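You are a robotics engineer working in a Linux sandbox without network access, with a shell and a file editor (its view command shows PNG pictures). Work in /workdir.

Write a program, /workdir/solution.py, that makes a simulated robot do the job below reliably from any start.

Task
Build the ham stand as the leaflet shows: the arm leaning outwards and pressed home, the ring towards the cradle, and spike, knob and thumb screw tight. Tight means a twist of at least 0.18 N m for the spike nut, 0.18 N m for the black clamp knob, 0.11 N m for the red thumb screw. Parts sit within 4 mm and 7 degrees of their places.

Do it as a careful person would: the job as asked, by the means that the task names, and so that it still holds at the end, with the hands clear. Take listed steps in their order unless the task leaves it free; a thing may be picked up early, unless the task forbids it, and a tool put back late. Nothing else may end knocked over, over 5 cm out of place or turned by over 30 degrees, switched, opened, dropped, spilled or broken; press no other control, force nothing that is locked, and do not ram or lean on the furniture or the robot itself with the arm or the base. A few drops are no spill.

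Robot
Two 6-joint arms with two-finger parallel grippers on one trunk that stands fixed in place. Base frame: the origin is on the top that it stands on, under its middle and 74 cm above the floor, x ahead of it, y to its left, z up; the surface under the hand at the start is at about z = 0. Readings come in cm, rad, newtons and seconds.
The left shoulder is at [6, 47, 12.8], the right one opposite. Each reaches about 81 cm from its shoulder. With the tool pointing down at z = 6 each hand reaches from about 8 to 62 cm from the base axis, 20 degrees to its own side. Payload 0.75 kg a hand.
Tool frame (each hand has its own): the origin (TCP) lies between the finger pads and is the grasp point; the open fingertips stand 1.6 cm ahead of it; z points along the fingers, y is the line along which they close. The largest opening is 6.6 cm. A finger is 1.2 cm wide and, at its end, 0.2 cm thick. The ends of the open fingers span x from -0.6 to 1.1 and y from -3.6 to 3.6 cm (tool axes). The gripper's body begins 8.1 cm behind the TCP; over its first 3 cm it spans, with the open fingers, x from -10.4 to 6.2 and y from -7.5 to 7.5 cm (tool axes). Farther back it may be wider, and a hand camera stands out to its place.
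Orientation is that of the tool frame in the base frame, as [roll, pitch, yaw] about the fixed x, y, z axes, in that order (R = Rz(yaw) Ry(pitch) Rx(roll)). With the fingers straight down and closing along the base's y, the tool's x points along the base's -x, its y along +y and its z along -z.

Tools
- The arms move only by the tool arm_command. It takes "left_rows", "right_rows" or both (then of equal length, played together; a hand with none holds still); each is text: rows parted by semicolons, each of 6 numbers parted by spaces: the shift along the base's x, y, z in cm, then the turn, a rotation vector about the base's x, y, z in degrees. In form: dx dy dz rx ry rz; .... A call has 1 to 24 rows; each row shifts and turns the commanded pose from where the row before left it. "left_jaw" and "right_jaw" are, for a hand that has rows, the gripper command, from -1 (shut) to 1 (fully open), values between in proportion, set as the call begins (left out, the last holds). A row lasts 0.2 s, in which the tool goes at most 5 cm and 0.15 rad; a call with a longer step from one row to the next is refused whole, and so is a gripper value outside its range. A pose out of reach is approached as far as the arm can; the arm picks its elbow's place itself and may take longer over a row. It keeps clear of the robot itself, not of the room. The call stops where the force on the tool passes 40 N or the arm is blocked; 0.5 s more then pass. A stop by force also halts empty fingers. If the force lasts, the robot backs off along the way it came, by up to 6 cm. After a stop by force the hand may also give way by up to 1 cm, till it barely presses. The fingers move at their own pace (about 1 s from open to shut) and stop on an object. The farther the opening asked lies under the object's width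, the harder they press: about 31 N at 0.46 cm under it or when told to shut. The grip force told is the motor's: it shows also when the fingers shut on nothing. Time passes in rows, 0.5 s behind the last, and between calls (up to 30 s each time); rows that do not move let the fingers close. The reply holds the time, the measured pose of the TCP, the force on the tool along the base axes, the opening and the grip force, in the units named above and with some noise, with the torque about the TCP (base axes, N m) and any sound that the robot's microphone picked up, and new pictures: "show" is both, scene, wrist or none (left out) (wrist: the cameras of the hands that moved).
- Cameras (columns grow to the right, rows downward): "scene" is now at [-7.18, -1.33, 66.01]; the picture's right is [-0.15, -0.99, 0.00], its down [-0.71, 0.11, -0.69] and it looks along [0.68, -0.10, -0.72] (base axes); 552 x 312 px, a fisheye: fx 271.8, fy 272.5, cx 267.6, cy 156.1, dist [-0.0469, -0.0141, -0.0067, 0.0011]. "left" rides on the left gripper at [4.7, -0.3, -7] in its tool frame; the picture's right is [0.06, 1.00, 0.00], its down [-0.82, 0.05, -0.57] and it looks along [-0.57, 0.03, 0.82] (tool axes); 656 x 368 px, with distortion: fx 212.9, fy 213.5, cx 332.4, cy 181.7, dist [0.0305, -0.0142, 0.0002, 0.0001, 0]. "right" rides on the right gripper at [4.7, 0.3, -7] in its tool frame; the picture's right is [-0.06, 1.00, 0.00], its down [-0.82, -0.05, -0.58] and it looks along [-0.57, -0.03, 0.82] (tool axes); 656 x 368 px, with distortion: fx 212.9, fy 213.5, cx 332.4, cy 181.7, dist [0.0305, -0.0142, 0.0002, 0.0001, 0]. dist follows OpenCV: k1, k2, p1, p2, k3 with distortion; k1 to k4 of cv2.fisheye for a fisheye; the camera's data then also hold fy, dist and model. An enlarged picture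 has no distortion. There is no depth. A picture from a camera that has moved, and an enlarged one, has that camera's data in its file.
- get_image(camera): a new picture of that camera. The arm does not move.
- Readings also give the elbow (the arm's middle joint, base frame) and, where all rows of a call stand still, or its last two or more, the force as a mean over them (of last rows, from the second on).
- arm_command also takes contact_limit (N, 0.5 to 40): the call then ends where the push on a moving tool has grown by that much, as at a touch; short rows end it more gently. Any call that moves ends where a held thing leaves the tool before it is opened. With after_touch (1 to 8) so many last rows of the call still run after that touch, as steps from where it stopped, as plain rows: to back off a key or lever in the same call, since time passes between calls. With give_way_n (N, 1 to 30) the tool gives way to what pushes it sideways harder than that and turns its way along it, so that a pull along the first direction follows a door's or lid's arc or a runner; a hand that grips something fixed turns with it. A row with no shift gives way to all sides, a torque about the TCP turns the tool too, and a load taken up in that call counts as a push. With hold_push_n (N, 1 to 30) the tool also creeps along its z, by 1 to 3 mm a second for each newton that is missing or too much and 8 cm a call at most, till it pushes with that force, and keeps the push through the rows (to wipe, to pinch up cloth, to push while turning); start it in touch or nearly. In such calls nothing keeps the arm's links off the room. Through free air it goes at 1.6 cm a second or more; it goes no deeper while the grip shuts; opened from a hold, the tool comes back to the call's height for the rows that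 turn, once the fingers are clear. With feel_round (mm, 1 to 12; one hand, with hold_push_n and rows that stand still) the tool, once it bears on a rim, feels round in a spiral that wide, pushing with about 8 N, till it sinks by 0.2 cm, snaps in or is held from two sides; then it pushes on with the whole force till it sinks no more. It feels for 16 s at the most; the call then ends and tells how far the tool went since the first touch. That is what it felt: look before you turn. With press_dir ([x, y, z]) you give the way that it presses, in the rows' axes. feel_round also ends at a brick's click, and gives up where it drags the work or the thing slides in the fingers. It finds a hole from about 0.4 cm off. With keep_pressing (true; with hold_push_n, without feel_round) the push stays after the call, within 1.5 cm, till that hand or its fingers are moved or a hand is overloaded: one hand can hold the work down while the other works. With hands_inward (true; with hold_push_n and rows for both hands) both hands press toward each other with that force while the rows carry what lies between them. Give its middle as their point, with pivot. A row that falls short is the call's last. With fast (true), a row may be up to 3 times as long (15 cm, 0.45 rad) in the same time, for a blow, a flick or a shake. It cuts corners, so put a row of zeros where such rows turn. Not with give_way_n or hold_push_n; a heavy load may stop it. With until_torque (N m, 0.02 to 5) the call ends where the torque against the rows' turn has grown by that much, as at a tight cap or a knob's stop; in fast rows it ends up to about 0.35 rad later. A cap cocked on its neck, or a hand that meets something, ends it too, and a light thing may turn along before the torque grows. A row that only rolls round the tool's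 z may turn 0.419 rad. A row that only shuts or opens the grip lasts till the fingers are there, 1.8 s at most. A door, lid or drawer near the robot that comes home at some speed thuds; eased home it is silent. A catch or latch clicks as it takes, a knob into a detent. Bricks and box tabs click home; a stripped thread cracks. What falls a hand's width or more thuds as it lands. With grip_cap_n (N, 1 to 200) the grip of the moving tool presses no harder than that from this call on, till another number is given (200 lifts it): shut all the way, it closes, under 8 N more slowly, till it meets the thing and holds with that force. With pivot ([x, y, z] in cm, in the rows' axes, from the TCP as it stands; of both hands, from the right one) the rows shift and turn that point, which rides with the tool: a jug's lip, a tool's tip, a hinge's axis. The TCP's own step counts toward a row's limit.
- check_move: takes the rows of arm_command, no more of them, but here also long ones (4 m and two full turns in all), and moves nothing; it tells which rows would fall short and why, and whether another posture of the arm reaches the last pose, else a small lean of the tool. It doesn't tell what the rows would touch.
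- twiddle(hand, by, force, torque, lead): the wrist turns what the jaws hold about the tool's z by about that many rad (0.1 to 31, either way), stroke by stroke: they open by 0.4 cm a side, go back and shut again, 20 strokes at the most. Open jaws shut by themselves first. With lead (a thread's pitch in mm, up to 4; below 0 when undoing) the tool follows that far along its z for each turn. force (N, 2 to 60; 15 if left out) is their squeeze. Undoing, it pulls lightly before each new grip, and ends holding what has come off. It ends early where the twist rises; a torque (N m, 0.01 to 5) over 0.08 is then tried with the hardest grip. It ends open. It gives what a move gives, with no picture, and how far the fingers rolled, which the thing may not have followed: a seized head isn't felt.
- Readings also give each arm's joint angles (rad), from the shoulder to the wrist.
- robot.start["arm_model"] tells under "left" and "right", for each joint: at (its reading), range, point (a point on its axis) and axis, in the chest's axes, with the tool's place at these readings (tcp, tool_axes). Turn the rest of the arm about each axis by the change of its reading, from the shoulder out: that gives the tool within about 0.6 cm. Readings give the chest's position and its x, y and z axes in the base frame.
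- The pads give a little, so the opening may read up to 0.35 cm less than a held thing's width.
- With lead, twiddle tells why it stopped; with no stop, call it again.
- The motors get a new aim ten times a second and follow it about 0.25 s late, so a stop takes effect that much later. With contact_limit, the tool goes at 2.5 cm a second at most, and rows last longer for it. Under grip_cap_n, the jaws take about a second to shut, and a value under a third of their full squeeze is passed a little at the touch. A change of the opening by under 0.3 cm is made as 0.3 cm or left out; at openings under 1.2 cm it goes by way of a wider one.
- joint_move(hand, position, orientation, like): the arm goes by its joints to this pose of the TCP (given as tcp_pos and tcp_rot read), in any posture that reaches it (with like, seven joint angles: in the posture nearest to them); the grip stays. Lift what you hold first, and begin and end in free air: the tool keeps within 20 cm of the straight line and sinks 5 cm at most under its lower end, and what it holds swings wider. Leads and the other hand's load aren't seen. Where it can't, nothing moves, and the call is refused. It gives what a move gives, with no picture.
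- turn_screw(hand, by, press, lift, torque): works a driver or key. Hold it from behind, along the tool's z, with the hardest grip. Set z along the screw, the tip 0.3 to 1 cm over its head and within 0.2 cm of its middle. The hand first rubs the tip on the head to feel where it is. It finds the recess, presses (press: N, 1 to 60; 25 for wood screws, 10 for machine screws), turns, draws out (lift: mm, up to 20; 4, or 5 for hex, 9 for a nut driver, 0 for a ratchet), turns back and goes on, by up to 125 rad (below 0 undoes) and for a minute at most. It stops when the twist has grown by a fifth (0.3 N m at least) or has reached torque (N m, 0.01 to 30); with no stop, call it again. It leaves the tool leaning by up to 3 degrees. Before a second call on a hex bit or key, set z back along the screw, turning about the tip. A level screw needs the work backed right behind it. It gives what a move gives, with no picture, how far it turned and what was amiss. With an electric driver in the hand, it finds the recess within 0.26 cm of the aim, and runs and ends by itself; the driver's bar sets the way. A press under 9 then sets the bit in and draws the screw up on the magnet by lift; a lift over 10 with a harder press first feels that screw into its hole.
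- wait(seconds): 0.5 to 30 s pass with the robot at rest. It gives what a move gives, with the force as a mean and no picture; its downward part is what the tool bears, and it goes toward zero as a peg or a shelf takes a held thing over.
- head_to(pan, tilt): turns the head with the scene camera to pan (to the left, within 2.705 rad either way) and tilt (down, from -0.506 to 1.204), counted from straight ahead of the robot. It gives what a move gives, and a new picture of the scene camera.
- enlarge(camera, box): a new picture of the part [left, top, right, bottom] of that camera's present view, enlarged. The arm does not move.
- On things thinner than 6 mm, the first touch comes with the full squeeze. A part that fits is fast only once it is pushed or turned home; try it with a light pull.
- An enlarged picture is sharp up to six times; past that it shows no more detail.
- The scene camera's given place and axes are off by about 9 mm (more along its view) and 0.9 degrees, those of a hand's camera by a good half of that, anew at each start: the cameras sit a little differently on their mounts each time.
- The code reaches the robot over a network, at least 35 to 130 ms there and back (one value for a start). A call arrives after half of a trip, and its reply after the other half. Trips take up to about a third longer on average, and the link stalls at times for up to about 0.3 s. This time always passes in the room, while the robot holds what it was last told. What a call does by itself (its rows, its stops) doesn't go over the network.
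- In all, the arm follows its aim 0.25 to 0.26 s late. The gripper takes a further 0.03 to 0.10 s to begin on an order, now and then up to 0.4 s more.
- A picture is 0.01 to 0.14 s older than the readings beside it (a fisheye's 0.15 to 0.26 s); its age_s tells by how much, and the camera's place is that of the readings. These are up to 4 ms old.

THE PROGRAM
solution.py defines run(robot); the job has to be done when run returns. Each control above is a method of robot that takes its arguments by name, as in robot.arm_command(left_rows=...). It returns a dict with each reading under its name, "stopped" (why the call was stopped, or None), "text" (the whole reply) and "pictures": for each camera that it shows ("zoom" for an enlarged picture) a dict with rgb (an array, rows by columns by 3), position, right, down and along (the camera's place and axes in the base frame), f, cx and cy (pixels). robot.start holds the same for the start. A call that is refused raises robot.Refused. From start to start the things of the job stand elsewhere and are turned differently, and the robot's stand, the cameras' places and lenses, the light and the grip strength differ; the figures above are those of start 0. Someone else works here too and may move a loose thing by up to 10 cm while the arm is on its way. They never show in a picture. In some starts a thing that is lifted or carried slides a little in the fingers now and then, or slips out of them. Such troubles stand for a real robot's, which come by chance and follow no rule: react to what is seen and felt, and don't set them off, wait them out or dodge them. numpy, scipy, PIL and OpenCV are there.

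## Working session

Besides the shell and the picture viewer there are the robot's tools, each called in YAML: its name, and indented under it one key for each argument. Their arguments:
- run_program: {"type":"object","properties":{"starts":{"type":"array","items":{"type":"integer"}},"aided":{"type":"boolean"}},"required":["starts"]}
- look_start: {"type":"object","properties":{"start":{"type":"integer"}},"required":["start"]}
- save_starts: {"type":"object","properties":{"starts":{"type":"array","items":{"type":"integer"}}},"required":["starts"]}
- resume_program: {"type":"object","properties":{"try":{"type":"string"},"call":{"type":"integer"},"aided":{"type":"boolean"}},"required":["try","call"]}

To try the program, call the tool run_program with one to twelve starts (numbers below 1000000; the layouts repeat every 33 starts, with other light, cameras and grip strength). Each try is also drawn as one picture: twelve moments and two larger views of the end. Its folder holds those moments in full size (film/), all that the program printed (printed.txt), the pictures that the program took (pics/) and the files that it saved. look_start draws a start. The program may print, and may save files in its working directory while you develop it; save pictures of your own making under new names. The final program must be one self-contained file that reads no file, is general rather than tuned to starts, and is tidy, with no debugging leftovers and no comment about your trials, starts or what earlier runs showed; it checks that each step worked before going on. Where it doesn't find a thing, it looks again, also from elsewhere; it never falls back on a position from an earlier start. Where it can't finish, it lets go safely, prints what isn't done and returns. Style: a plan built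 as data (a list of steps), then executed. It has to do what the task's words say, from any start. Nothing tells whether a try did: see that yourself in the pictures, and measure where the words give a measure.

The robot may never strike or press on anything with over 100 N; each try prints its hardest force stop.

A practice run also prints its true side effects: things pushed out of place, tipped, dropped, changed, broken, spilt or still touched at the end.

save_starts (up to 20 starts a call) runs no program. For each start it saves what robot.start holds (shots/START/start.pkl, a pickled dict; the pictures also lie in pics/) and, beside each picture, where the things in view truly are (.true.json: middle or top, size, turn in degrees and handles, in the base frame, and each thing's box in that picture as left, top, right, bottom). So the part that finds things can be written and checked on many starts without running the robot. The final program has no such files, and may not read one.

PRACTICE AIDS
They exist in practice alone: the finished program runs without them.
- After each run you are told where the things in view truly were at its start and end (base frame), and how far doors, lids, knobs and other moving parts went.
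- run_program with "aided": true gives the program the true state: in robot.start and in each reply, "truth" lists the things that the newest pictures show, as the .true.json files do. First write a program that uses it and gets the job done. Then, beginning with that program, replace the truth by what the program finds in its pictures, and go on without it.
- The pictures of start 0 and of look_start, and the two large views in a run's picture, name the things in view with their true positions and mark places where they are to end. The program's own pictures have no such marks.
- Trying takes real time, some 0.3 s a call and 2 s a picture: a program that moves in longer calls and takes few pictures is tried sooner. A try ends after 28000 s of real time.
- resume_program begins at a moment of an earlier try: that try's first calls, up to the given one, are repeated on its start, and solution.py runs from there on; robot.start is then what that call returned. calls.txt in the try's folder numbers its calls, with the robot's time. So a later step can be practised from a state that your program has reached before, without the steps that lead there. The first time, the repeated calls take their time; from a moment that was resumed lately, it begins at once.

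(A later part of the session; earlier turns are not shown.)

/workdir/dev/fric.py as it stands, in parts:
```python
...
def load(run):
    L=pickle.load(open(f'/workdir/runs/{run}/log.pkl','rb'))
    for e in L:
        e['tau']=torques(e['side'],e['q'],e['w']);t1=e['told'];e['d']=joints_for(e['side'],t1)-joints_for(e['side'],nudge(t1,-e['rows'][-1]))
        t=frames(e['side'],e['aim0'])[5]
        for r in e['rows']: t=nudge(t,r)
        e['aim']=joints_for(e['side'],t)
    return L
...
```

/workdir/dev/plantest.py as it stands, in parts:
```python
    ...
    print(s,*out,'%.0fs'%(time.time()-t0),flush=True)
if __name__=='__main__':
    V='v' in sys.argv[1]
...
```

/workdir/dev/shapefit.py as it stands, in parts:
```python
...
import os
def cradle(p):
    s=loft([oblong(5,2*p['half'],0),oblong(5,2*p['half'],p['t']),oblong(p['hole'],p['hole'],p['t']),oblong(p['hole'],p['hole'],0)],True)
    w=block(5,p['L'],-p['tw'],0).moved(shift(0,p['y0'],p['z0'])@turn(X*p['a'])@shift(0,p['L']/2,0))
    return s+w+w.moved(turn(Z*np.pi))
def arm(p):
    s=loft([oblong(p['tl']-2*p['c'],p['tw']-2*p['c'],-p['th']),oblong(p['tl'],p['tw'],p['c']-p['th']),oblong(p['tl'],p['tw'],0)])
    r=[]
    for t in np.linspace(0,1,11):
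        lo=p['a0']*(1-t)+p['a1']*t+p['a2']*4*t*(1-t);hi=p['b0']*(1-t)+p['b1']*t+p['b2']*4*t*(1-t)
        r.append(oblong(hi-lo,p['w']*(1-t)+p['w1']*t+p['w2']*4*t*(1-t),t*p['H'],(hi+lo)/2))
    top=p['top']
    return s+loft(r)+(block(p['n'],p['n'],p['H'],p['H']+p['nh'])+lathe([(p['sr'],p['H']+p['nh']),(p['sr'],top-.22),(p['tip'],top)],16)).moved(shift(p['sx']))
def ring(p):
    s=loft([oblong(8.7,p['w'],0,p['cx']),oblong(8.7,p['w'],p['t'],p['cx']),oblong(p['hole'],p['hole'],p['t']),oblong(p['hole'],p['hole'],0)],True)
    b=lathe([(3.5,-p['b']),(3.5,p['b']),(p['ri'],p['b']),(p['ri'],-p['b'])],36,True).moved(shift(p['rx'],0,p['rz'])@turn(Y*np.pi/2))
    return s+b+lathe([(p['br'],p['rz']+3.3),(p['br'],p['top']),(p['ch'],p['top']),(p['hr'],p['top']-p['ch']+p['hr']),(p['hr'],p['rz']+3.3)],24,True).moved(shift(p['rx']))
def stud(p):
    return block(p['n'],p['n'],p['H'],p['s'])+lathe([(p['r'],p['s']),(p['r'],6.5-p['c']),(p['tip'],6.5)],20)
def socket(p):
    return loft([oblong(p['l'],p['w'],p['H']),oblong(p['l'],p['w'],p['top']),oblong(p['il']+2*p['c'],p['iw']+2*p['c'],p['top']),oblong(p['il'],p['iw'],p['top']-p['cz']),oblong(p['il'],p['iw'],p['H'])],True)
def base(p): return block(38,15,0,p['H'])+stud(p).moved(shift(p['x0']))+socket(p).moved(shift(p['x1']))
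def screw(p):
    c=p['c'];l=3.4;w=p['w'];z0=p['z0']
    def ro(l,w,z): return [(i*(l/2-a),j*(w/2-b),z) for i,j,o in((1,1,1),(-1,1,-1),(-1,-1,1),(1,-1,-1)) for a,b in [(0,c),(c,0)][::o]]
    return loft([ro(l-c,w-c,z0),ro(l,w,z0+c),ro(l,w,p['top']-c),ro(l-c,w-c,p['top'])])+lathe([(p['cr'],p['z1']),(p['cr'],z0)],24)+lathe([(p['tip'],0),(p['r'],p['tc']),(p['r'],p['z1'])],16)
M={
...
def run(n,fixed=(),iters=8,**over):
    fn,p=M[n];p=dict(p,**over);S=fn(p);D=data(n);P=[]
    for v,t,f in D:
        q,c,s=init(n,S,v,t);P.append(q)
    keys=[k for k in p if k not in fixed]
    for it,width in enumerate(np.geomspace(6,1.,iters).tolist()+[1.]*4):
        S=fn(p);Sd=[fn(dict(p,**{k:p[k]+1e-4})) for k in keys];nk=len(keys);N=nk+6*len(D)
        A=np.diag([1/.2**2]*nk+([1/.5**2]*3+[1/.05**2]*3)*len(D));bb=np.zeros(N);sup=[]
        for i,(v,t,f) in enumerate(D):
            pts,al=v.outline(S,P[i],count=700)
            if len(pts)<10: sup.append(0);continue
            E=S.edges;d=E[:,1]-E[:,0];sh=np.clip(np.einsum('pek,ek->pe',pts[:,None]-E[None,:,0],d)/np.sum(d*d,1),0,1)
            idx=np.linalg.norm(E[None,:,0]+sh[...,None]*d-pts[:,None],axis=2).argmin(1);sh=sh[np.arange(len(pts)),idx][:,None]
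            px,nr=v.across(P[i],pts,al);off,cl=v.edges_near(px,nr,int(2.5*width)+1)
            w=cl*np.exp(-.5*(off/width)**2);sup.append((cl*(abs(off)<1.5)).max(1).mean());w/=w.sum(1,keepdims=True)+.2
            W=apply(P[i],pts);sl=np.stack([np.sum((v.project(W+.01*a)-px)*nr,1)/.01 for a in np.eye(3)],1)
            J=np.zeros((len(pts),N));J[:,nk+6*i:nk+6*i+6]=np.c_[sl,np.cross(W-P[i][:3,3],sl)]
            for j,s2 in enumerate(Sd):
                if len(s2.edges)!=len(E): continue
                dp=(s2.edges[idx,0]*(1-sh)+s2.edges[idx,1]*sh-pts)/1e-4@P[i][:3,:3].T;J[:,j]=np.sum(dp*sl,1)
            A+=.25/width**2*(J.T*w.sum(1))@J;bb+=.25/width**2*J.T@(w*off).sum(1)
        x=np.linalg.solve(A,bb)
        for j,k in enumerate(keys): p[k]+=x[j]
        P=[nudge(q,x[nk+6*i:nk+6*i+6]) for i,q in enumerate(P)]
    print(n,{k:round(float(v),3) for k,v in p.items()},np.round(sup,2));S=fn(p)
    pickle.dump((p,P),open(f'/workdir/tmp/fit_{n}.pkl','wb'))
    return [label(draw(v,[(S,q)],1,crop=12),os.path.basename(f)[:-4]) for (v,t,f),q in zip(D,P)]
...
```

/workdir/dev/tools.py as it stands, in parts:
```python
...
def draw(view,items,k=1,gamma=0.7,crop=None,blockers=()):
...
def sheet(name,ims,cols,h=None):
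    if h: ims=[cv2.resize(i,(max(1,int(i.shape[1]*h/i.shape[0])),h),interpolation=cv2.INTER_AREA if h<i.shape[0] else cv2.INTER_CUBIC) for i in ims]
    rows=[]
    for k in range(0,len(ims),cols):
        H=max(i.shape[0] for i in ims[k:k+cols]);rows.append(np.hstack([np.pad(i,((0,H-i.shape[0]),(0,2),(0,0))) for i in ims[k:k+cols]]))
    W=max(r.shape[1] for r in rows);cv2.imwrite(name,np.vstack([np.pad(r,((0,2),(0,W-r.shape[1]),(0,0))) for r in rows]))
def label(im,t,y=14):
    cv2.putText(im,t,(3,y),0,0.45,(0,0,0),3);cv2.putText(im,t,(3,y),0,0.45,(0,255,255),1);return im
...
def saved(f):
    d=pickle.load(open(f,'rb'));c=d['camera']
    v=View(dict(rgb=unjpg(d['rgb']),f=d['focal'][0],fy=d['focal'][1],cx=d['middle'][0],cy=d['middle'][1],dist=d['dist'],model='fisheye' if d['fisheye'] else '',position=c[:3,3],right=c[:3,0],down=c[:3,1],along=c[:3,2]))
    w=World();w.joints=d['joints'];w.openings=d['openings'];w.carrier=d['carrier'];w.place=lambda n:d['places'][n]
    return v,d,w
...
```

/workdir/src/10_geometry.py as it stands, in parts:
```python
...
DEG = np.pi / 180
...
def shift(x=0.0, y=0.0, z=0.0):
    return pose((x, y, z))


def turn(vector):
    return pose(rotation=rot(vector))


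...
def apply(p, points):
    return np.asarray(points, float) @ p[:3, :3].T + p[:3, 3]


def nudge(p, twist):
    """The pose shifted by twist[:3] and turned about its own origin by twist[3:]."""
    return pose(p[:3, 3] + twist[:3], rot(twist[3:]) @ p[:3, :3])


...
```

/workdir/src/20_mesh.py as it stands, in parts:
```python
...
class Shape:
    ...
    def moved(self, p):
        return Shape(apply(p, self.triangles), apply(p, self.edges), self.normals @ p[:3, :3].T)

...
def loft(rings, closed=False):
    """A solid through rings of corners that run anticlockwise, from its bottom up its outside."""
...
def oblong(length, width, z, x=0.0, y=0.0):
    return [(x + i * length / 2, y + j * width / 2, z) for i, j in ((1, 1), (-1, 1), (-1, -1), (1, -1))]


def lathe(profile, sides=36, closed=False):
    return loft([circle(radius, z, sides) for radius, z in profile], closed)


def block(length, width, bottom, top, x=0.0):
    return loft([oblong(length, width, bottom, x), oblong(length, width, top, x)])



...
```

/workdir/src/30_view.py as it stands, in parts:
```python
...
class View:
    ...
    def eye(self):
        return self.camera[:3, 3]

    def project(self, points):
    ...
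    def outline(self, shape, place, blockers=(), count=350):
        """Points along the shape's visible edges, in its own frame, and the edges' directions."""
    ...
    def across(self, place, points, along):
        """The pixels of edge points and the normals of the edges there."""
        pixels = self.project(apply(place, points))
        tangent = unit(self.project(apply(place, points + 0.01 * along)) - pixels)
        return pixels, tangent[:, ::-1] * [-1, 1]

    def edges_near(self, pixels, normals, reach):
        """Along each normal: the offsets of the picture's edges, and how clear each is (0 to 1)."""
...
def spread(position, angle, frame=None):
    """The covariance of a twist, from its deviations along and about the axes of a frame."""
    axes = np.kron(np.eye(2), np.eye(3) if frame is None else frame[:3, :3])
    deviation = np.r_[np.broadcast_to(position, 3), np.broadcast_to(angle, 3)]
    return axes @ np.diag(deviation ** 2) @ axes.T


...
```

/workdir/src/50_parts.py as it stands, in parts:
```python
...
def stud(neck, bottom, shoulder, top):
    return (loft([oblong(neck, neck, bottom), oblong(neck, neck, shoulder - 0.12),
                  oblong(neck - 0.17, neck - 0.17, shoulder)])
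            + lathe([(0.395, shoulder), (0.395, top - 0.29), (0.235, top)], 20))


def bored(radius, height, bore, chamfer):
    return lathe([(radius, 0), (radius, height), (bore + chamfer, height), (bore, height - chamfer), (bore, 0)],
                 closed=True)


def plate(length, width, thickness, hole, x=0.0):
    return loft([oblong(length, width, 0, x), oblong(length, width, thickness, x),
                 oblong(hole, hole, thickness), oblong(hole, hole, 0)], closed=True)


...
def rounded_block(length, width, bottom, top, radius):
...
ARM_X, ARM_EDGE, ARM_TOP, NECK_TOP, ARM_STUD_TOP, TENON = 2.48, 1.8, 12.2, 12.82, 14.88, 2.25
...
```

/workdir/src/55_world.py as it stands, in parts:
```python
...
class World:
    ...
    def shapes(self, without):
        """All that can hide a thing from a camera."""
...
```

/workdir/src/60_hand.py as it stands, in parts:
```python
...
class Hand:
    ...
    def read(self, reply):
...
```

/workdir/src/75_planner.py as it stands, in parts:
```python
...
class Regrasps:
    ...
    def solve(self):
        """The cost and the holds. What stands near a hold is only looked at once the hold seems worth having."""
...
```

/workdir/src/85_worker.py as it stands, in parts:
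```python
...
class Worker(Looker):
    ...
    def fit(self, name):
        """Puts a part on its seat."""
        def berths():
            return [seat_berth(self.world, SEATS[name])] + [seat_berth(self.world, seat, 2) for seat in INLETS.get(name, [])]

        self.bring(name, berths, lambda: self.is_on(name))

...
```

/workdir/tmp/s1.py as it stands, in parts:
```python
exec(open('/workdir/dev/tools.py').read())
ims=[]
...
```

View /workdir/tmp/m.png

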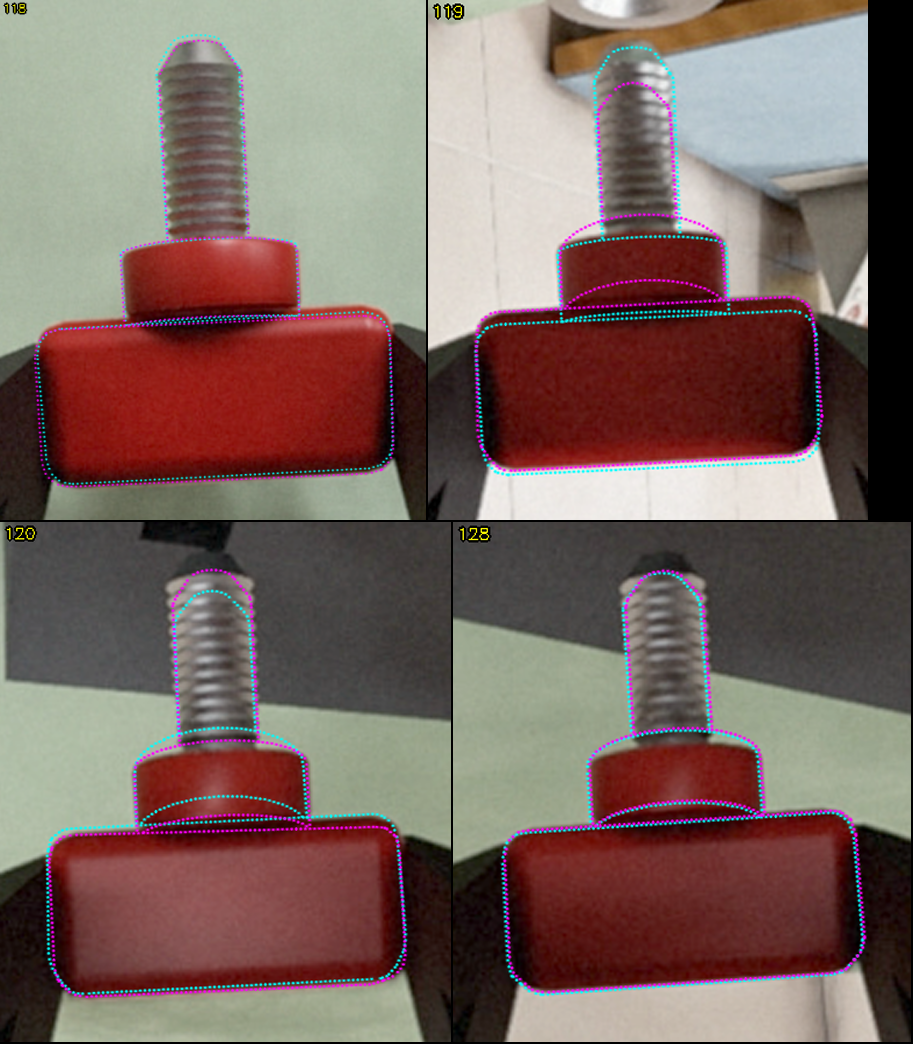

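```bash
cd /workdir && python3 -c "
import json
for t in json.load(open('shots/0/pics/000_scene.true.json'))['things']: print(t)
" | cut -c1-250; ls runs/03[12]*/v*_screw.pkl | wc -l
cat > dev/refit.py <<'EOF'
exec(open('/workdir/dev/tools.py').read())
import os
def screw(p):
    return (rounded_block(p['l'], p['w'], p['z0'], p['top'], p['c']) + lathe([(p['cr'], p['z1']), (p['cr'], p['z0']+p['ov'])], 24)
        + lathe([(p['tip'], 0), (p['r'], p['tc']), (p['r'], p['z1'])], 16))
M={'screw':(screw,dict(l=3.4,w=.99,z0=2.5,top=4.04,c=.24,cr=.85,z1=1.87,ov=.001,tip=.23,r=.39,tc=.23),('l','ov'))}
def run(n,files,iters=6,**over):
    fn,p,fixed=M[n];p=dict(p,**over);S=fn(p);D=[];P=[]
    for f in files:
        v,d,w=saved(f)
        if d['source']=='scene': continue
        B=w.shapes(n)
        best=max((fit(S,g,spread(.3,5*DEG),[v],blockers=B,reach=5) for g in (d['place'],d['prior'])),key=lambda b:b[2])
        if best[2]>.5: D.append((v,B,f));P.append(best[0])
    keys=[k for k in p if k not in fixed];print(len(D))
    for it,width in enumerate(np.geomspace(4,1.,iters).tolist()+[1.]*4):
        S=fn(p);Sd=[fn(dict(p,**{k:p[k]+1e-4})) for k in keys];nk=len(keys);N=nk+6*len(D)
        A=np.diag([1/.2**2]*nk+([1/.5**2]*3+[1/.05**2]*3)*len(D));bb=np.zeros(N);sup=[]
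        for i,(v,B,f) in enumerate(D):
            pts,al=v.outline(S,P[i],B,count=500)
            if len(pts)<10: sup.append(0);continue
            E=S.edges;d=E[:,1]-E[:,0];sh=np.clip(np.einsum('pek,ek->pe',pts[:,None]-E[None,:,0],d)/np.sum(d*d,1),0,1)
            idx=np.linalg.norm(E[None,:,0]+sh[...,None]*d-pts[:,None],axis=2).argmin(1);sh=sh[np.arange(len(pts)),idx][:,None]
            px,nr=v.across(P[i],pts,al);off,cl=v.edges_near(px,nr,int(2.5*width)+1)
            w=cl*np.exp(-.5*(off/width)**2);sup.append((cl*(abs(off)<1.5)).max(1).mean());w/=w.sum(1,keepdims=True)+.2
            W=apply(P[i],pts);sl=np.stack([np.sum((v.project(W+.01*a)-px)*nr,1)/.01 for a in np.eye(3)],1)
            J=np.zeros((len(pts),N));J[:,nk+6*i:nk+6*i+6]=np.c_[sl,np.cross(W-P[i][:3,3],sl)]
            for j,s2 in enumerate(Sd):
                if len(s2.edges)!=len(E): continue
                dp=(s2.edges[idx,0]*(1-sh)+s2.edges[idx,1]*sh-pts)/1e-4@P[i][:3,:3].T;J[:,j]=np.sum(dp*sl,1)
            A+=.25/width**2*(J.T*w.sum(1))@J;bb+=.25/width**2*J.T@(w*off).sum(1)
        x=np.linalg.solve(A,bb)
        for j,k in enumerate(keys): p[k]+=x[j]
        P=[nudge(q,x[nk+6*i:nk+6*i+6]) for i,q in enumerate(P)]
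        print(n,{k:round(float(v),3) for k,v in p.items()},np.mean(sup).round(3),flush=True)
    S=fn(p)
    return [label(draw(v,[(S,q)],2,crop=12,blockers=B),f.split('/')[1][9:]+f.split('/')[2][:4]+' %.2f'%s) for (v,B,f),q,s in zip(D,P,sup)]
if __name__=='__main__':
    n=sys.argv[1];F=sorted(glob.glob(f'runs/03[012]*/v*_{n}.pkl'));F=F[::max(1,len(F)//70)]
    ims=run(n,F);sheet('/workdir/tmp/m.png',ims[::max(1,len(ims)//15)][:15],5,330)
EOF
time python3 dev/refit.py screw
```

```text
{'name': 'slate stand base', 'centre': [31.0, 0.0, 3.3], 'size': [38.0, 15.0, 6.5], 'yaw': -90.0, 'tilt': 0, 'foot_top_z': [0.0, 6.5], 'box': [173, 185, 317, 249]}
{'name': 'steel drip dish', 'centre': [35.4, 31.3, 1.0], 'size': [10.9, 10.9, 1.9], 'yaw': -131.0, 'tilt': 0, 'foot_top_z': [0.0, 1.9], 'box': [124, 194, 160, 230]}
{'name': 'black spacer', 'centre': [29.0, 43.5, 1.0], 'size': [4.2, 4.2, 2.0], 'yaw': 88.0, 'tilt': 0, 'foot_top_z': [0.0, 2.0], 'box': [98, 222, 114, 238]}
{'name': 'steel ham cradle', 'centre': [5.4, 19.6, 2.1], 'size': [5.0, 12.4, 4.2], 'yaw': -51.0, 'tilt': 0, 'foot_top_z': [0.0, 4.3], 'box': [148, 280, 198, 332]}
{'name': 'hoof ring', 'centre': [51.5, -40.6, 4.3], 'size': [8.7, 7.0, 8.6], 'yaw': 94.0, 'tilt': 0, 'foot_top_z': [0.0, 8.6], 'box': [341, 131, 371, 157]}
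{'name': 'thick brass washer', 'centre': [53.7, -15.0, 0.5], 'size': [2.7, 2.7, 0.9], 'yaw': 120.0, 'tilt': 0, 'foot_top_z': [0.0, 0.9]}
{'name': 'spike nut', 'centre': [42.1, 44.1, 1.3], 'size': [2.6, 2.6, 4.0], 'yaw': 69.0, 'tilt': 90, 'foot_top_z': [0.0, 2.6], 'box': [107, 191, 118, 201]}
{'name': 'wooden stand arm', 'centre': [21.5, -28.4, 1.7], 'size': [6.4, 3.4, 17.2], 'yaw': 171.0, 'tilt': 90, 'foot_top_z': [0.0, 3.4], 'box': [319, 218, 380, 244]}
{'name': 'black clamp knob', 'centre': [36.4, -41.1, 1.4], 'size': [3.4, 3.4, 2.8], 'yaw': 52.0, 'tilt': 0, 'foot_top_z': [0.0, 2.8], 'box': [366, 178, 377, 190]}
{'name': 'red thumb screw', 'centre': [10.0, -6.7, 0.9], 'size': [3.4, 1.7, 4.0], 'yaw': 0.0, 'tilt': 102, 'foot_top_z': [-0.3, 2.2], 'box': [270, 277, 287, 291]}
{'name': 'small parts holder', 'centre': [39.5, -30.0, 1.2], 'size': [12.0, 7.0, 2.4], 'yaw': 180.0, 'tilt': 0, 'foot_top_z': [0.0, 2.4], 'box': [321, 163, 354, 201]}
{'name': 'leaflet', 'centre': [56.7, 10.4, 13.3], 'size': [42.0, 19.3, 26.5], 'yaw': -86.0, 'tilt': 0, 'foot_top_z': [0.0, 26.5], 'box': [130, 72, 273, 189]}
252
79
screw {'l': 3.4, 'w': 1.006, 'z0': 2.486, 'top': 4.039, 'c': 0.271, 'cr': 0.847, 'z1': 1.861, 'ov': 0.001, 'tip': 0.223, 'r': 0.376, 'tc': 0.213} 0.817
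screw {'l': 3.4, 'w': 1.009, 'z0': 2.468, 'top': 4.028, 'c': 0.282, 'cr': 0.845, 'z1': 1.857, 'ov': 0.001, 'tip': 0.229, 'r': 0.375, 'tc': 0.203} 0.811
screw {'l': 3.4, 'w': 1.008, 'z0': 2.453, 'top': 4.021, 'c': 0.288, 'cr': 0.843, 'z1': 1.854, 'ov': 0.001, 'tip': 0.234, 'r': 0.379, 'tc': 0.218} 0.796
screw {'l': 3.4, 'w': 1.008, 'z0': 2.448, 'top': 4.019, 'c': 0.29, 'cr': 0.843, 'z1': 1.858, 'ov': 0.001, 'tip': 0.241, 'r': 0.382, 'tc': 0.204} 0.819
screw {'l': 3.4, 'w': 1.007, 'z0': 2.448, 'top': 4.021, 'c': 0.29, 'cr': 0.844, 'z1': 1.864, 'ov': 0.001, 'tip': 0.246, 'r': 0.384, 'tc': 0.202} 0.833
screw {'l': 3.4, 'w': 1.006, 'z0': 2.45, 'top': 4.024, 'c': 0.29, 'cr': 0.844, 'z1': 1.868, 'ov': 0.001, 'tip': 0.248, 'r': 0.385, 'tc': 0.203} 0.844
screw {'l': 3.4, 'w': 1.006, 'z0': 2.451, 'top': 4.026, 'c': 0.29, 'cr': 0.844, 'z1': 1.87, 'ov': 0.001, 'tip': 0.249, 'r': 0.386, 'tc': 0.204} 0.85
screw {'l': 3.4, 'w': 1.006, 'z0': 2.452, 'top': 4.028, 'c': 0.291, 'cr': 0.844, 'z1': 1.872, 'ov': 0.001, 'tip': 0.249, 'r': 0.386, 'tc': 0.204} 0.853
screw {'l': 3.4, 'w': 1.005, 'z0': 2.453, 'top': 4.03, 'c': 0.291, 'cr': 0.844, 'z1': 1.873, 'ov': 0.001, 'tip': 0.249, 'r': 0.386, 'tc': 0.204} 0.854
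screw {'l': 3.4, 'w': 1.005, 'z0': 2.454, 'top': 4.031, 'c': 0.291, 'cr': 0.844, 'z1': 1.875, 'ov': 0.001, 'tip': 0.249, 'r': 0.386, 'tc': 0.204} 0.853
real	0m29.775s
user	0m38.171s
sys	0m1.497s
```

View /workdir/tmp/m.png

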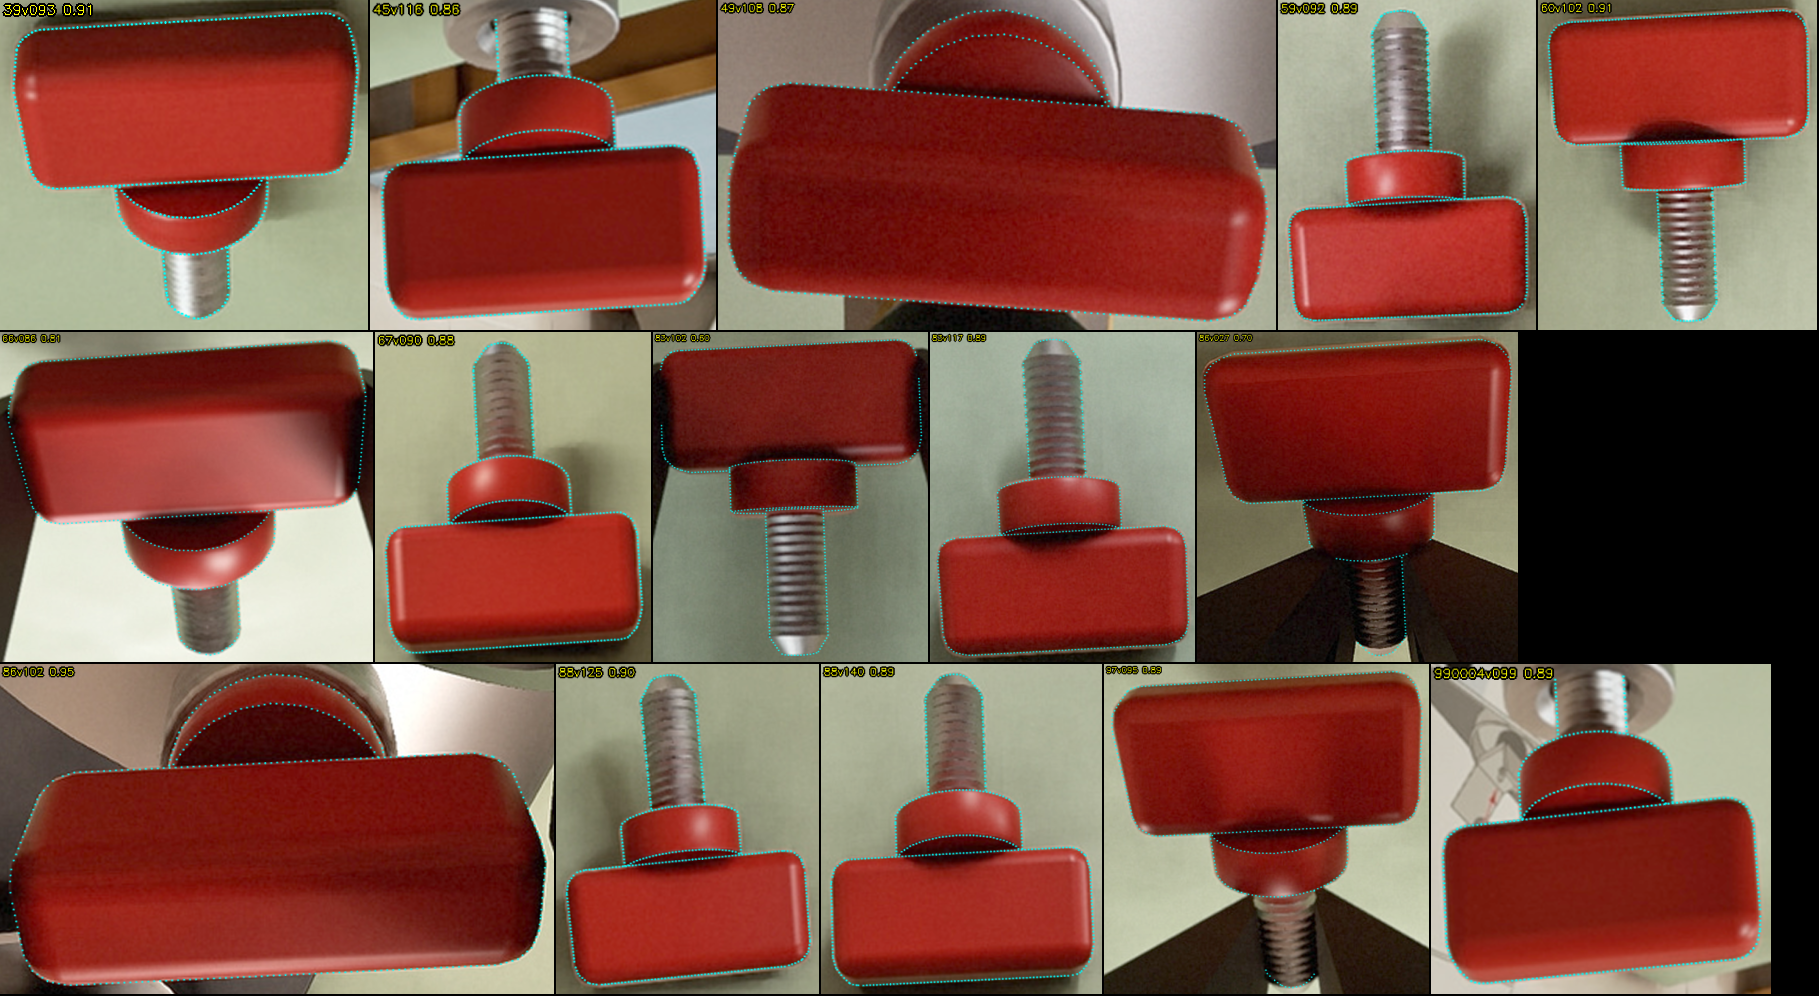

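```bash
cd /workdir && python3 - <<'EOF'
s=open('dev/refit.py').read()
s=s.replace("def run(n,files","""def cradle(p):
    w=shift(0,p['y0'],p['z0'])@turn(X*p['a'])@shift(y=p['L']/2)
    return sum((block(5,p['L'],-p['tw'],0).moved(x) for x in (w,turn(Z*np.pi)@w)),plate(5,p['w'],p['t'],p['hole']))
def arm(p):
    def side(y,inset):
        share=np.linspace(0,1,11);bow,z=4*share*(1-share),inset+share*(ARM_TOP-2*inset)
        back,front=p['a0']+p['a1']*share-p['a2']*bow,p['b0']+p['b1']*share-p['b2']*bow
        return np.r_[np.c_[back+inset,np.full(11,y),z],np.c_[front-inset,np.full(11,y),z][::-1]]
    h,c=p['h'],p['c']
    return (loft([oblong(p['tl']-2*p['tc'],p['tw']-2*p['tc'],-p['T']),oblong(p['tl'],p['tw'],p['tc']-p['T']),oblong(p['tl'],p['tw'],0)])
      +loft([side(y,i) for y,i in((-h,c),(.36*c-h,.36*c),(c-h,0),(h-c,0),(h-.36*c,.36*c),(h,c))])+stud(p['n'],ARM_TOP,p['nt'],p['top']).moved(shift(p['sx'])))
def ring(p):
    return (plate(8.7,p['w'],p['t'],p['hole'],p['cx'])+lathe([(p['ro'],-p['b']),(p['ro'],p['b']),(p['ri'],p['b']),(p['ri'],-p['b'])],closed=True).moved(shift(p['rx'],0,p['rz'])@turn(Y*np.pi/2))
      +lathe([(p['br'],7.4),(p['br'],p['top']),(p['ch'],p['top']),(p['hr'],p['top']-.15),(p['hr'],7.4)],24,True).moved(shift(p['rx'])))
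M.update(
dish=(lambda p:lathe([(p['r0'],0),(5.45,p['h']),(p['ri'],p['h']),(p['ri'],.8),(p['ri']-.1,.6),(4.84,.47),(4.54,p['t']),(p['r'],p['t']),(p['r'],0)],48,True),dict(r0=5.449,h=1.9,ri=5.14,t=.4,r=.775),()),
spacer=(lambda p:bored(2.1,p['h'],p['r'],p['c']),dict(h=2.,r=.785,c=.09),()),
washer=(lambda p:bored(1.35,p['h'],p['r'],p['c']),dict(h=.87,r=.465,c=.085),()),
cradle=(cradle,dict(y0=2.818,z0=.783,a=.841,L=4.66,tw=.41,w=5.63,t=.8,hole=1.074),()),
nut=(lambda p:lathe([(p['c'],0),(1.3,0),(1.3,p['h']),(p['r'],p['h']),(p['tip'],p['top']),(0.001,p['top']),(0.001,1),(p['b'],1),(p['b'],.13)],24,True),dict(c=.54,h=1.5,r=.91,tip=.12,top=4.04,b=.41),()),
knob=(lambda p:lathe([(p['r0'],0),(p['r1'],p['z1']),(1.7,p['z2']),(1.7,p['z3']),(p['r4'],p['z4']),(p['r5'],p['h'])]),dict(r0=1.31,r1=1.56,z1=.82,z2=1.3,z3=2.18,r4=1.58,z4=2.41,r5=1.13,h=2.77),()),
arm=(arm,dict(a0=-2.1,a1=2.78,a2=.137,b0=2.08,b1=2.2,b2=.905,h=1.7,c=.25,tl=3.,tw=2.4,tc=.2,T=2.25,n=1.19,nt=12.82,top=14.88,sx=2.48),()),
ring=(ring,dict(w=3.21,t=.78,hole=1.265,cx=-2.55,ro=3.5,ri=3.1,b=.905,rx=-5.5,rz=4.1,br=.945,top=8.58,ch=.595,hr=.447),()),
)
def run(n,files""")
s=s.replace("        print(n,{k","        if it in(iters+3,): print(n,{k").replace("if best[2]>.5: D","S0.append(best[2])\n        if best[2]>.5: D").replace("D=[];P=[]","D=[];P=[];S0=[]").replace("print(len(D))","print(n,len(D),np.mean([s for s in S0 if s>.5]).round(3))")
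s=s[:s.index("if __name__")]+"""if __name__=='__main__':
    ims=[]
    for n in sys.argv[1:]:
        F=sorted(glob.glob(f'runs/03[012]*/v*_{n}.pkl'));F=F[::max(1,len(F)//70)]
        r=run(n,F);ims+=r[::max(1,len(r)//4)][:4]
    sheet('/workdir/tmp/m.png',ims,6,260)
"""
open('dev/refit.py','w').write(s)
EOF
time python3 dev/refit.py dish spacer washer cradle nut knob arm ring
```

```text
dish 72 0.844
dish {'r0': 5.433, 'h': 1.768, 'ri': 5.116, 't': 0.27, 'r': 0.774} 0.863
spacer 83 0.746
spacer {'h': 1.949, 'r': 0.789, 'c': 0.093} 0.733
washer 75 0.785
washer {'h': 0.861, 'r': 0.465, 'c': 0.1} 0.807
cradle 89 0.827
cradle {'y0': 2.727, 'z0': 0.414, 'a': 0.847, 'L': 4.899, 'tw': 0.269, 'w': 5.622, 't': 0.659, 'hole': 1.071} 0.839
nut 70 0.713
nut {'c': 0.543, 'h': 1.468, 'r': 0.899, 'tip': 0.12, 'top': 4.022, 'b': 0.454} 0.72
knob 98 0.655
knob {'r0': 1.297, 'r1': 1.658, 'z1': 1.114, 'z2': 1.275, 'z3': 2.171, 'r4': 1.601, 'z4': 2.391, 'r5': 1.116, 'h': 2.775} 0.669
arm 66 0.756
arm {'a0': -2.131, 'a1': 2.777, 'a2': 0.125, 'b0': 2.045, 'b1': 2.223, 'b2': 0.91, 'h': 1.699, 'c': 0.249, 'tl': 2.991, 'tw': 2.441, 'tc': -0.009, 'T': 2.037, 'n': 1.212, 'nt': 12.868, 'top': 14.885, 'sx': 2.459} 0.769
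ring 70 0.787
ring {'w': 3.199, 't': 0.776, 'hole': 1.279, 'cx': -2.55, 'ro': 3.503, 'ri': 3.101, 'b': 0.905, 'rx': -5.512, 'rz': 4.082, 'br': 0.931, 'top': 8.578, 'ch': 0.6, 'hr': 0.447} 0.794
real	4m12.043s
user	5m10.733s
sys	0m2.381s
```

View /workdir/tmp/m.png

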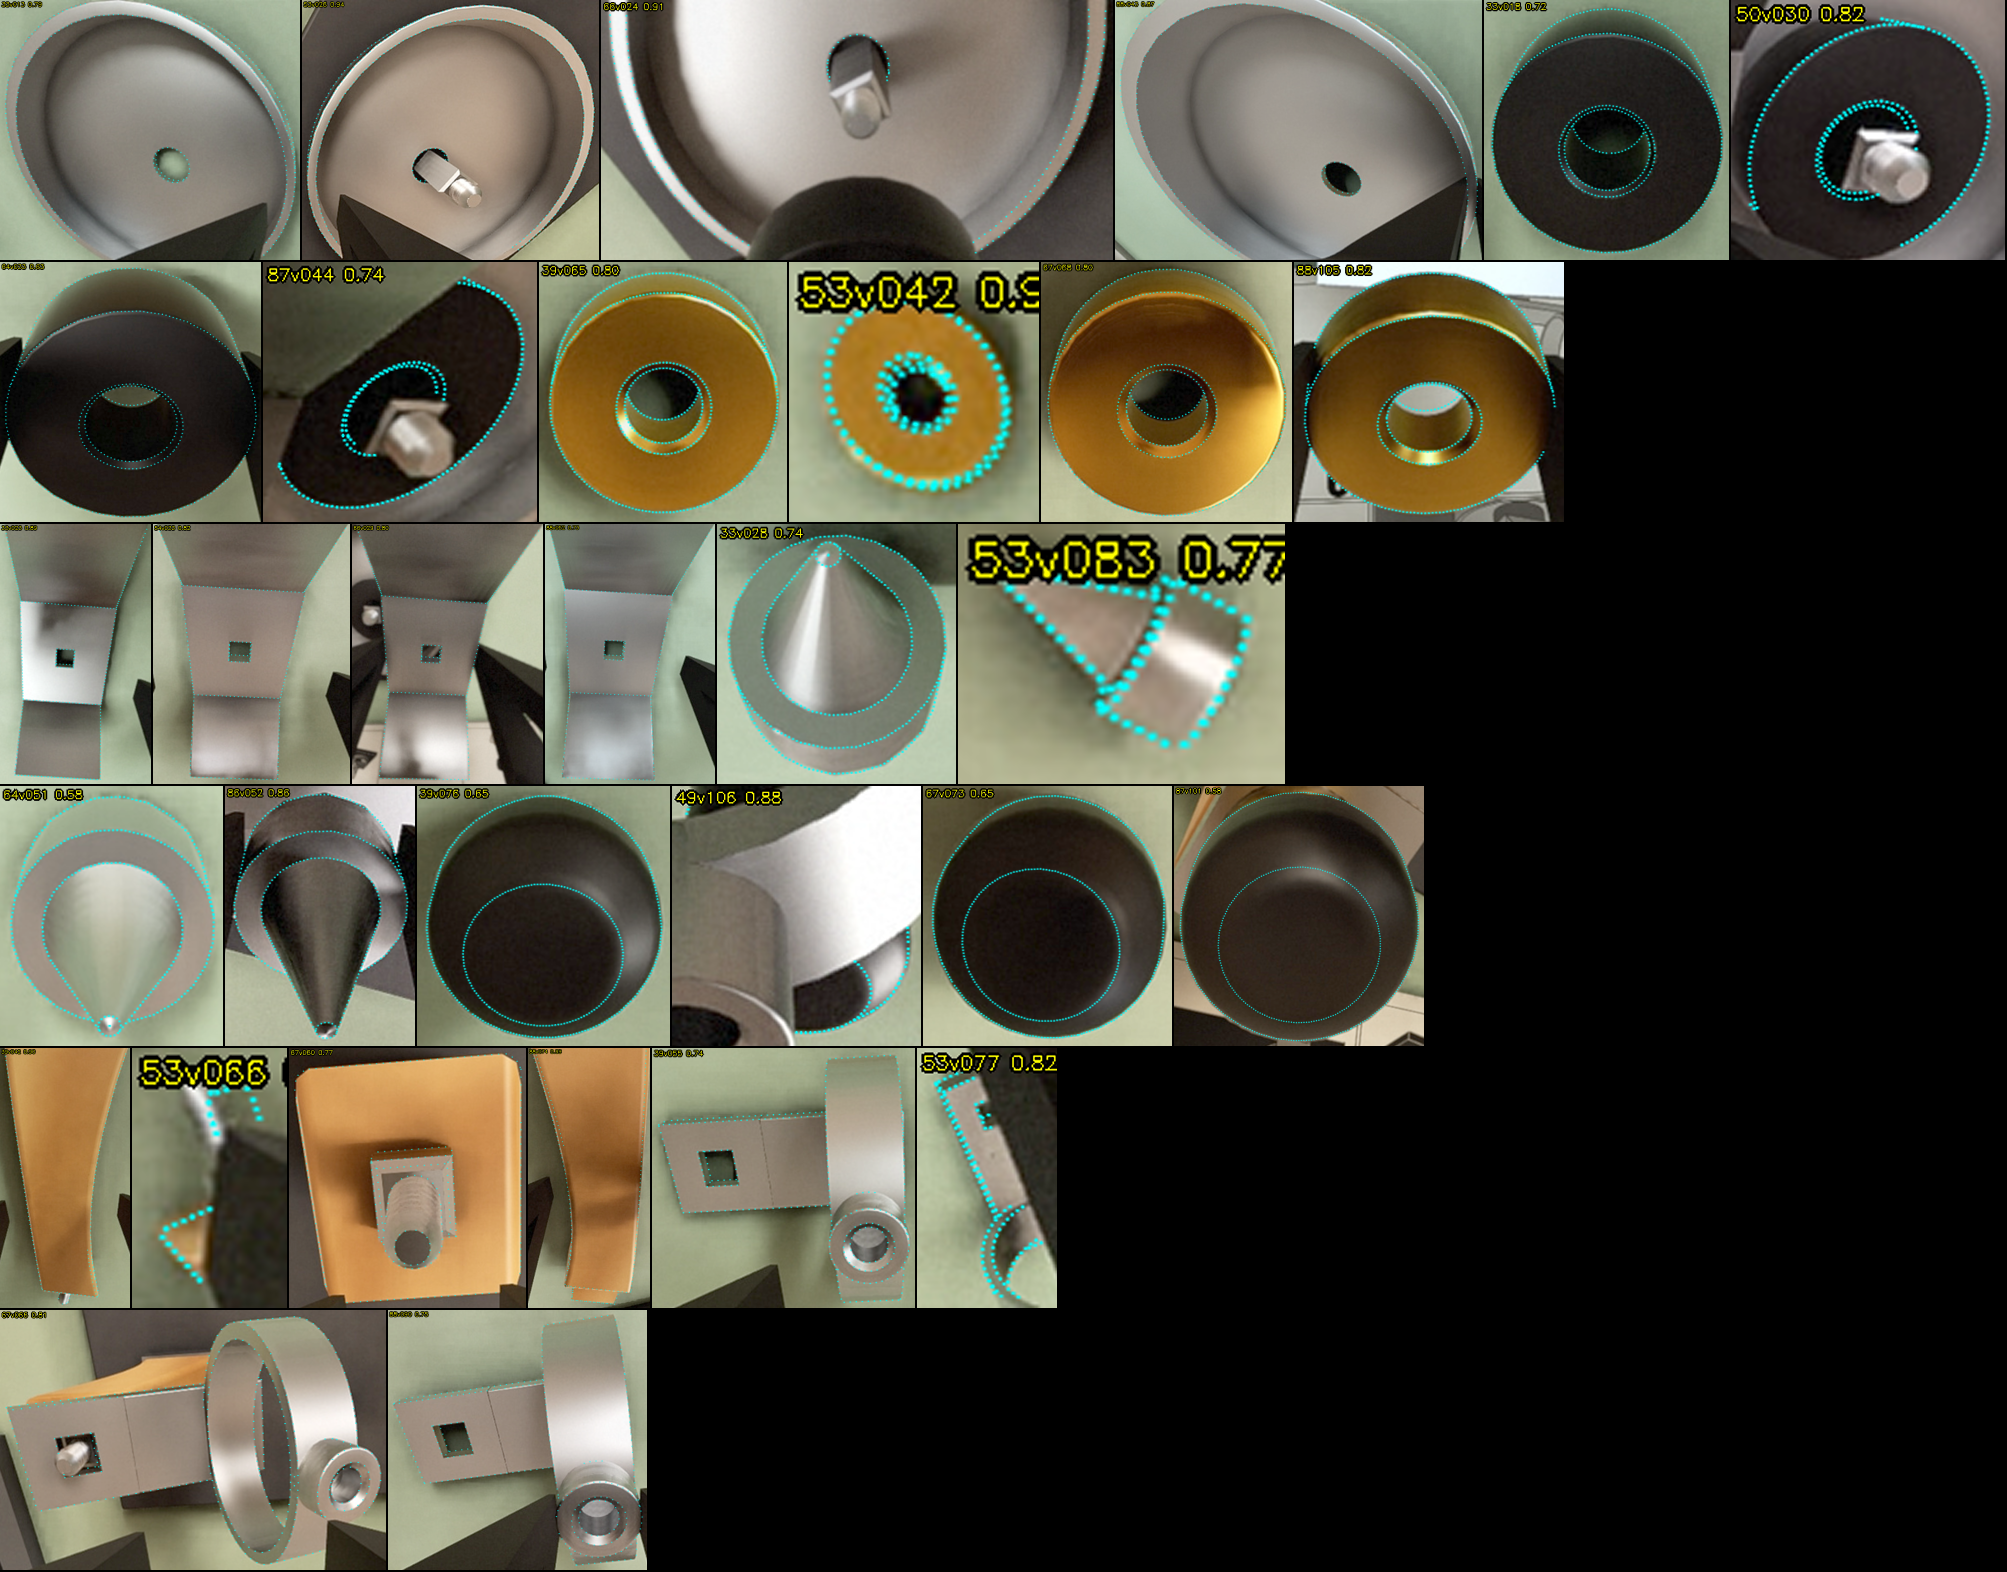

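```bash
cd /workdir && cat src/45_kinematics.py; grep -n -B12 -A12 "found no way" runs/032_start76/printed.txt | cut -c1-220 | head -50; ls runs/032_start76/mark* | sort -t_ -k3 -n | tail -3
```

```text
# ---------------------------------------------------------------- kinematics
# Joints: pan, shoulder, elbow, forearm roll, wrist bend, tool roll. At zero the arm points straight up.

SIDES = {'left': 1, 'right': -1}
JOINT_AXES = (Z, Y, Y, Z, Y, Z)
UPPER_ARM, FOREARM, WRIST = 30.585, 30.0, 20.0
LINKS = (0.0, 0.0, UPPER_ARM, FOREARM, 0.0, WRIST)
LOWEST = np.array([-2.2, -1.45, 0.33, -1.9, 0.3, -2.95])
HIGHEST = np.array([2.2, 1.36, 2.8, 1.9, 2.13, 2.95])
LENS = shift(4.7, 0, -7)


def shoulder(side):
    return np.array([6.0, 47.0 * SIDES[side], 12.8])


def spins(axis, angles):
    """Poses turned about one axis by each of the angles."""
    angles = np.asarray(angles, float)[..., None, None]
    skew = np.pad(np.cross(np.eye(3), axis), (0, 1))
    return np.eye(4) + np.sin(angles) * skew + (1 - np.cos(angles)) * (skew @ skew)


def frames(side, joints):
    """The frame behind each joint; the last is the tool's. Joints may be stacked."""
    result = [pose(shoulder(side))]
    for index, (link, axis) in enumerate(zip(LINKS, JOINT_AXES)):
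        result.append(result[-1] @ shift(z=link) @ spins(axis, joints[..., index]))
    return result[1:]


def joints_for(side, tools):
    """The joints that give a tool pose, elbow up. Poses may be stacked."""
    wrist = tools[..., :3, 3] - WRIST * tools[..., :3, 2] - shoulder(side)
    pan = np.arctan2(wrist[..., 1], wrist[..., 0])
    cosine = (np.sum(wrist ** 2, axis=-1) - UPPER_ARM ** 2 - FOREARM ** 2) / (2 * UPPER_ARM * FOREARM)
    elbow = np.arccos(np.clip(cosine, -1, 1))
    lift = (np.arctan2(np.hypot(wrist[..., 0], wrist[..., 1]), wrist[..., 2])
            - np.arctan2(FOREARM * np.sin(elbow), UPPER_ARM + FOREARM * np.cos(elbow)))
    rest = spins(Y, -lift - elbow) @ spins(Z, -pan) @ tools
    return np.stack([pan, lift, elbow, np.arctan2(rest[..., 1, 2], rest[..., 0, 2]),
                     np.arccos(np.clip(rest[..., 2, 2], -1, 1)),
                     np.arctan2(rest[..., 2, 1], -rest[..., 2, 0])], axis=-1)


def leeway(joints):
    """How far the joints are from the nearest end of their range; below zero they are beyond it."""
    return np.minimum(joints - LOWEST, HIGHEST - joints).min(axis=-1)


def arm_chain(side, joints):
    """The chain from the table to the true tool, with the errors of foot, joints and wrist."""
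    chain = [pose(shoulder(side)), side + ' foot']
    for index, (link, axis) in enumerate(zip(LINKS, JOINT_AXES)):
        chain += [side + ' play'] * (index == 5)
        chain += [shift(z=link) @ spins(axis, joints[..., index]), f'{side} {index}']
    return chain


# The hand in its tool frame. A finger's sections: z, far x, near x, inner y, outer y (from the pad).
WIDEST, TIP, PAD_X = 6.6, 1.6, 0.2
FINGER = ((-8.1, -2.6, 1.4, 0.9, 4.2), (-4.0, -2.25, 2.3, 0.55, 3.3), (TIP, -0.55, 0.9, 0.0, 0.2))
PALM = loft([oblong(9, 8, -24), oblong(16.8, 15, -15, -2.0), oblong(16.8, 15, -11, -2.0), oblong(10.6, 15, -8.1, 0.9)])
CAMERA = loft([oblong(3.0, 4.4, -8.1, 4.9), oblong(1.6, 4.4, -6.8, 5.0)])
FINGER_LINES = np.array([
    [(0.83, 0.0, 1.57), (-0.18, 0.0, 1.57)], [(0.83, 0.0, 1.57), (0.83, 0.18, 1.57)],
    [(-0.18, 0.0, 1.57), (-2.5, 0.647, -4.83)], [(0.83, 0.0, 1.57), (1.708, 0.57, -3.23)],
    [(0.83, 0.176, 1.57), (1.486, 1.961, -2.03)], [(2.243, 1.1, -4.13), (2.307, 2.0, -4.13)]])


def finger_edges(opening):
    lines = FINGER_LINES + Y * opening / 2
    return wire(np.r_[lines, lines * [1, -1, 1]])


def finger(sign):
    return loft([oblong(near - far, outer - inner, z, (near + far) / 2, sign * (outer + inner) / 2)
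                 for z, far, near, inner, outer in FINGER])


FINGERS = {sign: finger(sign) for sign in (1, -1)}
FINGER_CLOUDS = {sign: shape.cloud(0.7) for sign, shape in FINGERS.items()}
PALM_CLOUD = (PALM + CAMERA).cloud(1.8)


def hand_cloud(opening):
    return np.vstack([PALM_CLOUD] + [cloud + Y * sign * opening / 2 for sign, cloud in FINGER_CLOUDS.items()])


def hand_corners(opening):
    return np.unique(np.vstack([PALM.points, CAMERA.points]
                               + [shape.points + Y * sign * opening / 2 for sign, shape in FINGERS.items()]), axis=0)
97-   STOPPED stopped in row 24 (right hand): the torque grew by the amount asked; the commanded pose is now the measured on
98-  stroke 3.21 h 0.11 T -0.25 op 2.45 2.45 True [ 0.03 -0.01  0.05]
99-   #39 right nut sup 0.69 surp 0.5 d [ 0.   -0.04  0.02] [0.1 0.  0.6]
100-   twists [0.17 0.13 0.25 0.29 0.29 0.29 0.34 0.34]
101-  stroke 0.14 h 0.06 T 0.34 op 2.45 2.45 True [-0.03 -0.    0.04]
102-   #40 right nut sup 0.58 surp 0.4 d [-0.03 -0.01 -0.01] [-0.3  0.6 -0.5]
103-nut [  0.     0.     0.06   0.52   0.03 -64.95]
104-== mark 255: begin fit arm
105-arm plan r(21,-43 t50) r(h 44,-26 t43) r(h 46,-26 t31) r(b 14, 13 t30) 2s
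106-   #41 right arm sup 0.68 surp 1.4 d [ 0.19 -0.03  0.08] [ 0.4  0.4 -0.2]
107-   #41 right arm WARY sup 0.71 surp 1.3 d [ 0.22 -0.01  0.22] [ 1.1  0.8 -0.4]
108-   #42 right arm sup 0.69 surp 1.4 d [-0.03  0.04  0.03] [ 0.2  0.4 -0.2]
109:fit: it found no way there; nothing moved
110-== mark 265: begin fit arm
111-arm plan r(21,-43 t50) r(h 44,-26 t43) r(h 46,-26 t31) r(b 14, 13 t30) 2s
112-fit: the right hand has no free way
113-== mark 265: begin fit arm
114-arm plan r(20,-39 t25) r(h 45,-27 t66) r(h 46,-26 t31) r(b 14, 13 t30) 2s
115-fit: the right hand has no free way
116-== mark 265: begin fit arm
117-arm plan r(21,-43 t50) r(h 44,-26 t43) r(h 46,-26 t31) r(b 14, 13 t30) 2s
118-fit: the right hand has no free way
119-== mark 265: begin fit arm
120-arm plan r(20,-40 t35) r(h 45,-27 t56) r(h 46,-26 t31) r(b 14, 13 t30) 2s
121-fit: the right hand has no free way
--
123-arm plan r(21,-43 t50) r(h 44,-26 t43) r(h 46,-26 t31) r(b 14, 13 t30) 2s
124-fit: the right hand has no free way
125-== mark 265: begin fit arm
126-arm plan r(21,-43 t50) r(h 44,-26 t43) r(h 46,-26 t31) r(b 14, 13 t30) 2s
127-fit: the right hand has no free way
128-== mark 265: begin fit arm
129-arm plan r(21,-43 t50) r(h 44,-26 t43) r(h 46,-26 t31) r(b 14, 13 t30) 2s
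130-fit: the right hand has no free way
131-== mark 265: begin fit arm
132-arm plan r(21,-43 t50) r(h 44,-26 t43) r(h 46,-26 t31) r(b 14, 13 t30) 2s
133-fit: the right hand has no free way
134-                                                                                                                                                                                                                        
135:calls 265 real 1252 s | GAVE UP at ('fit', 'arm') | 265:it found no way there; nothing moved | 265:right hand has no free way | 265:right hand has no free way | 265:right hand has no free way | 265:right hand has no 
runs/032_start76/mark_185.pkl
runs/032_start76/mark_255.pkl
runs/032_start76/mark_265.pkl
```

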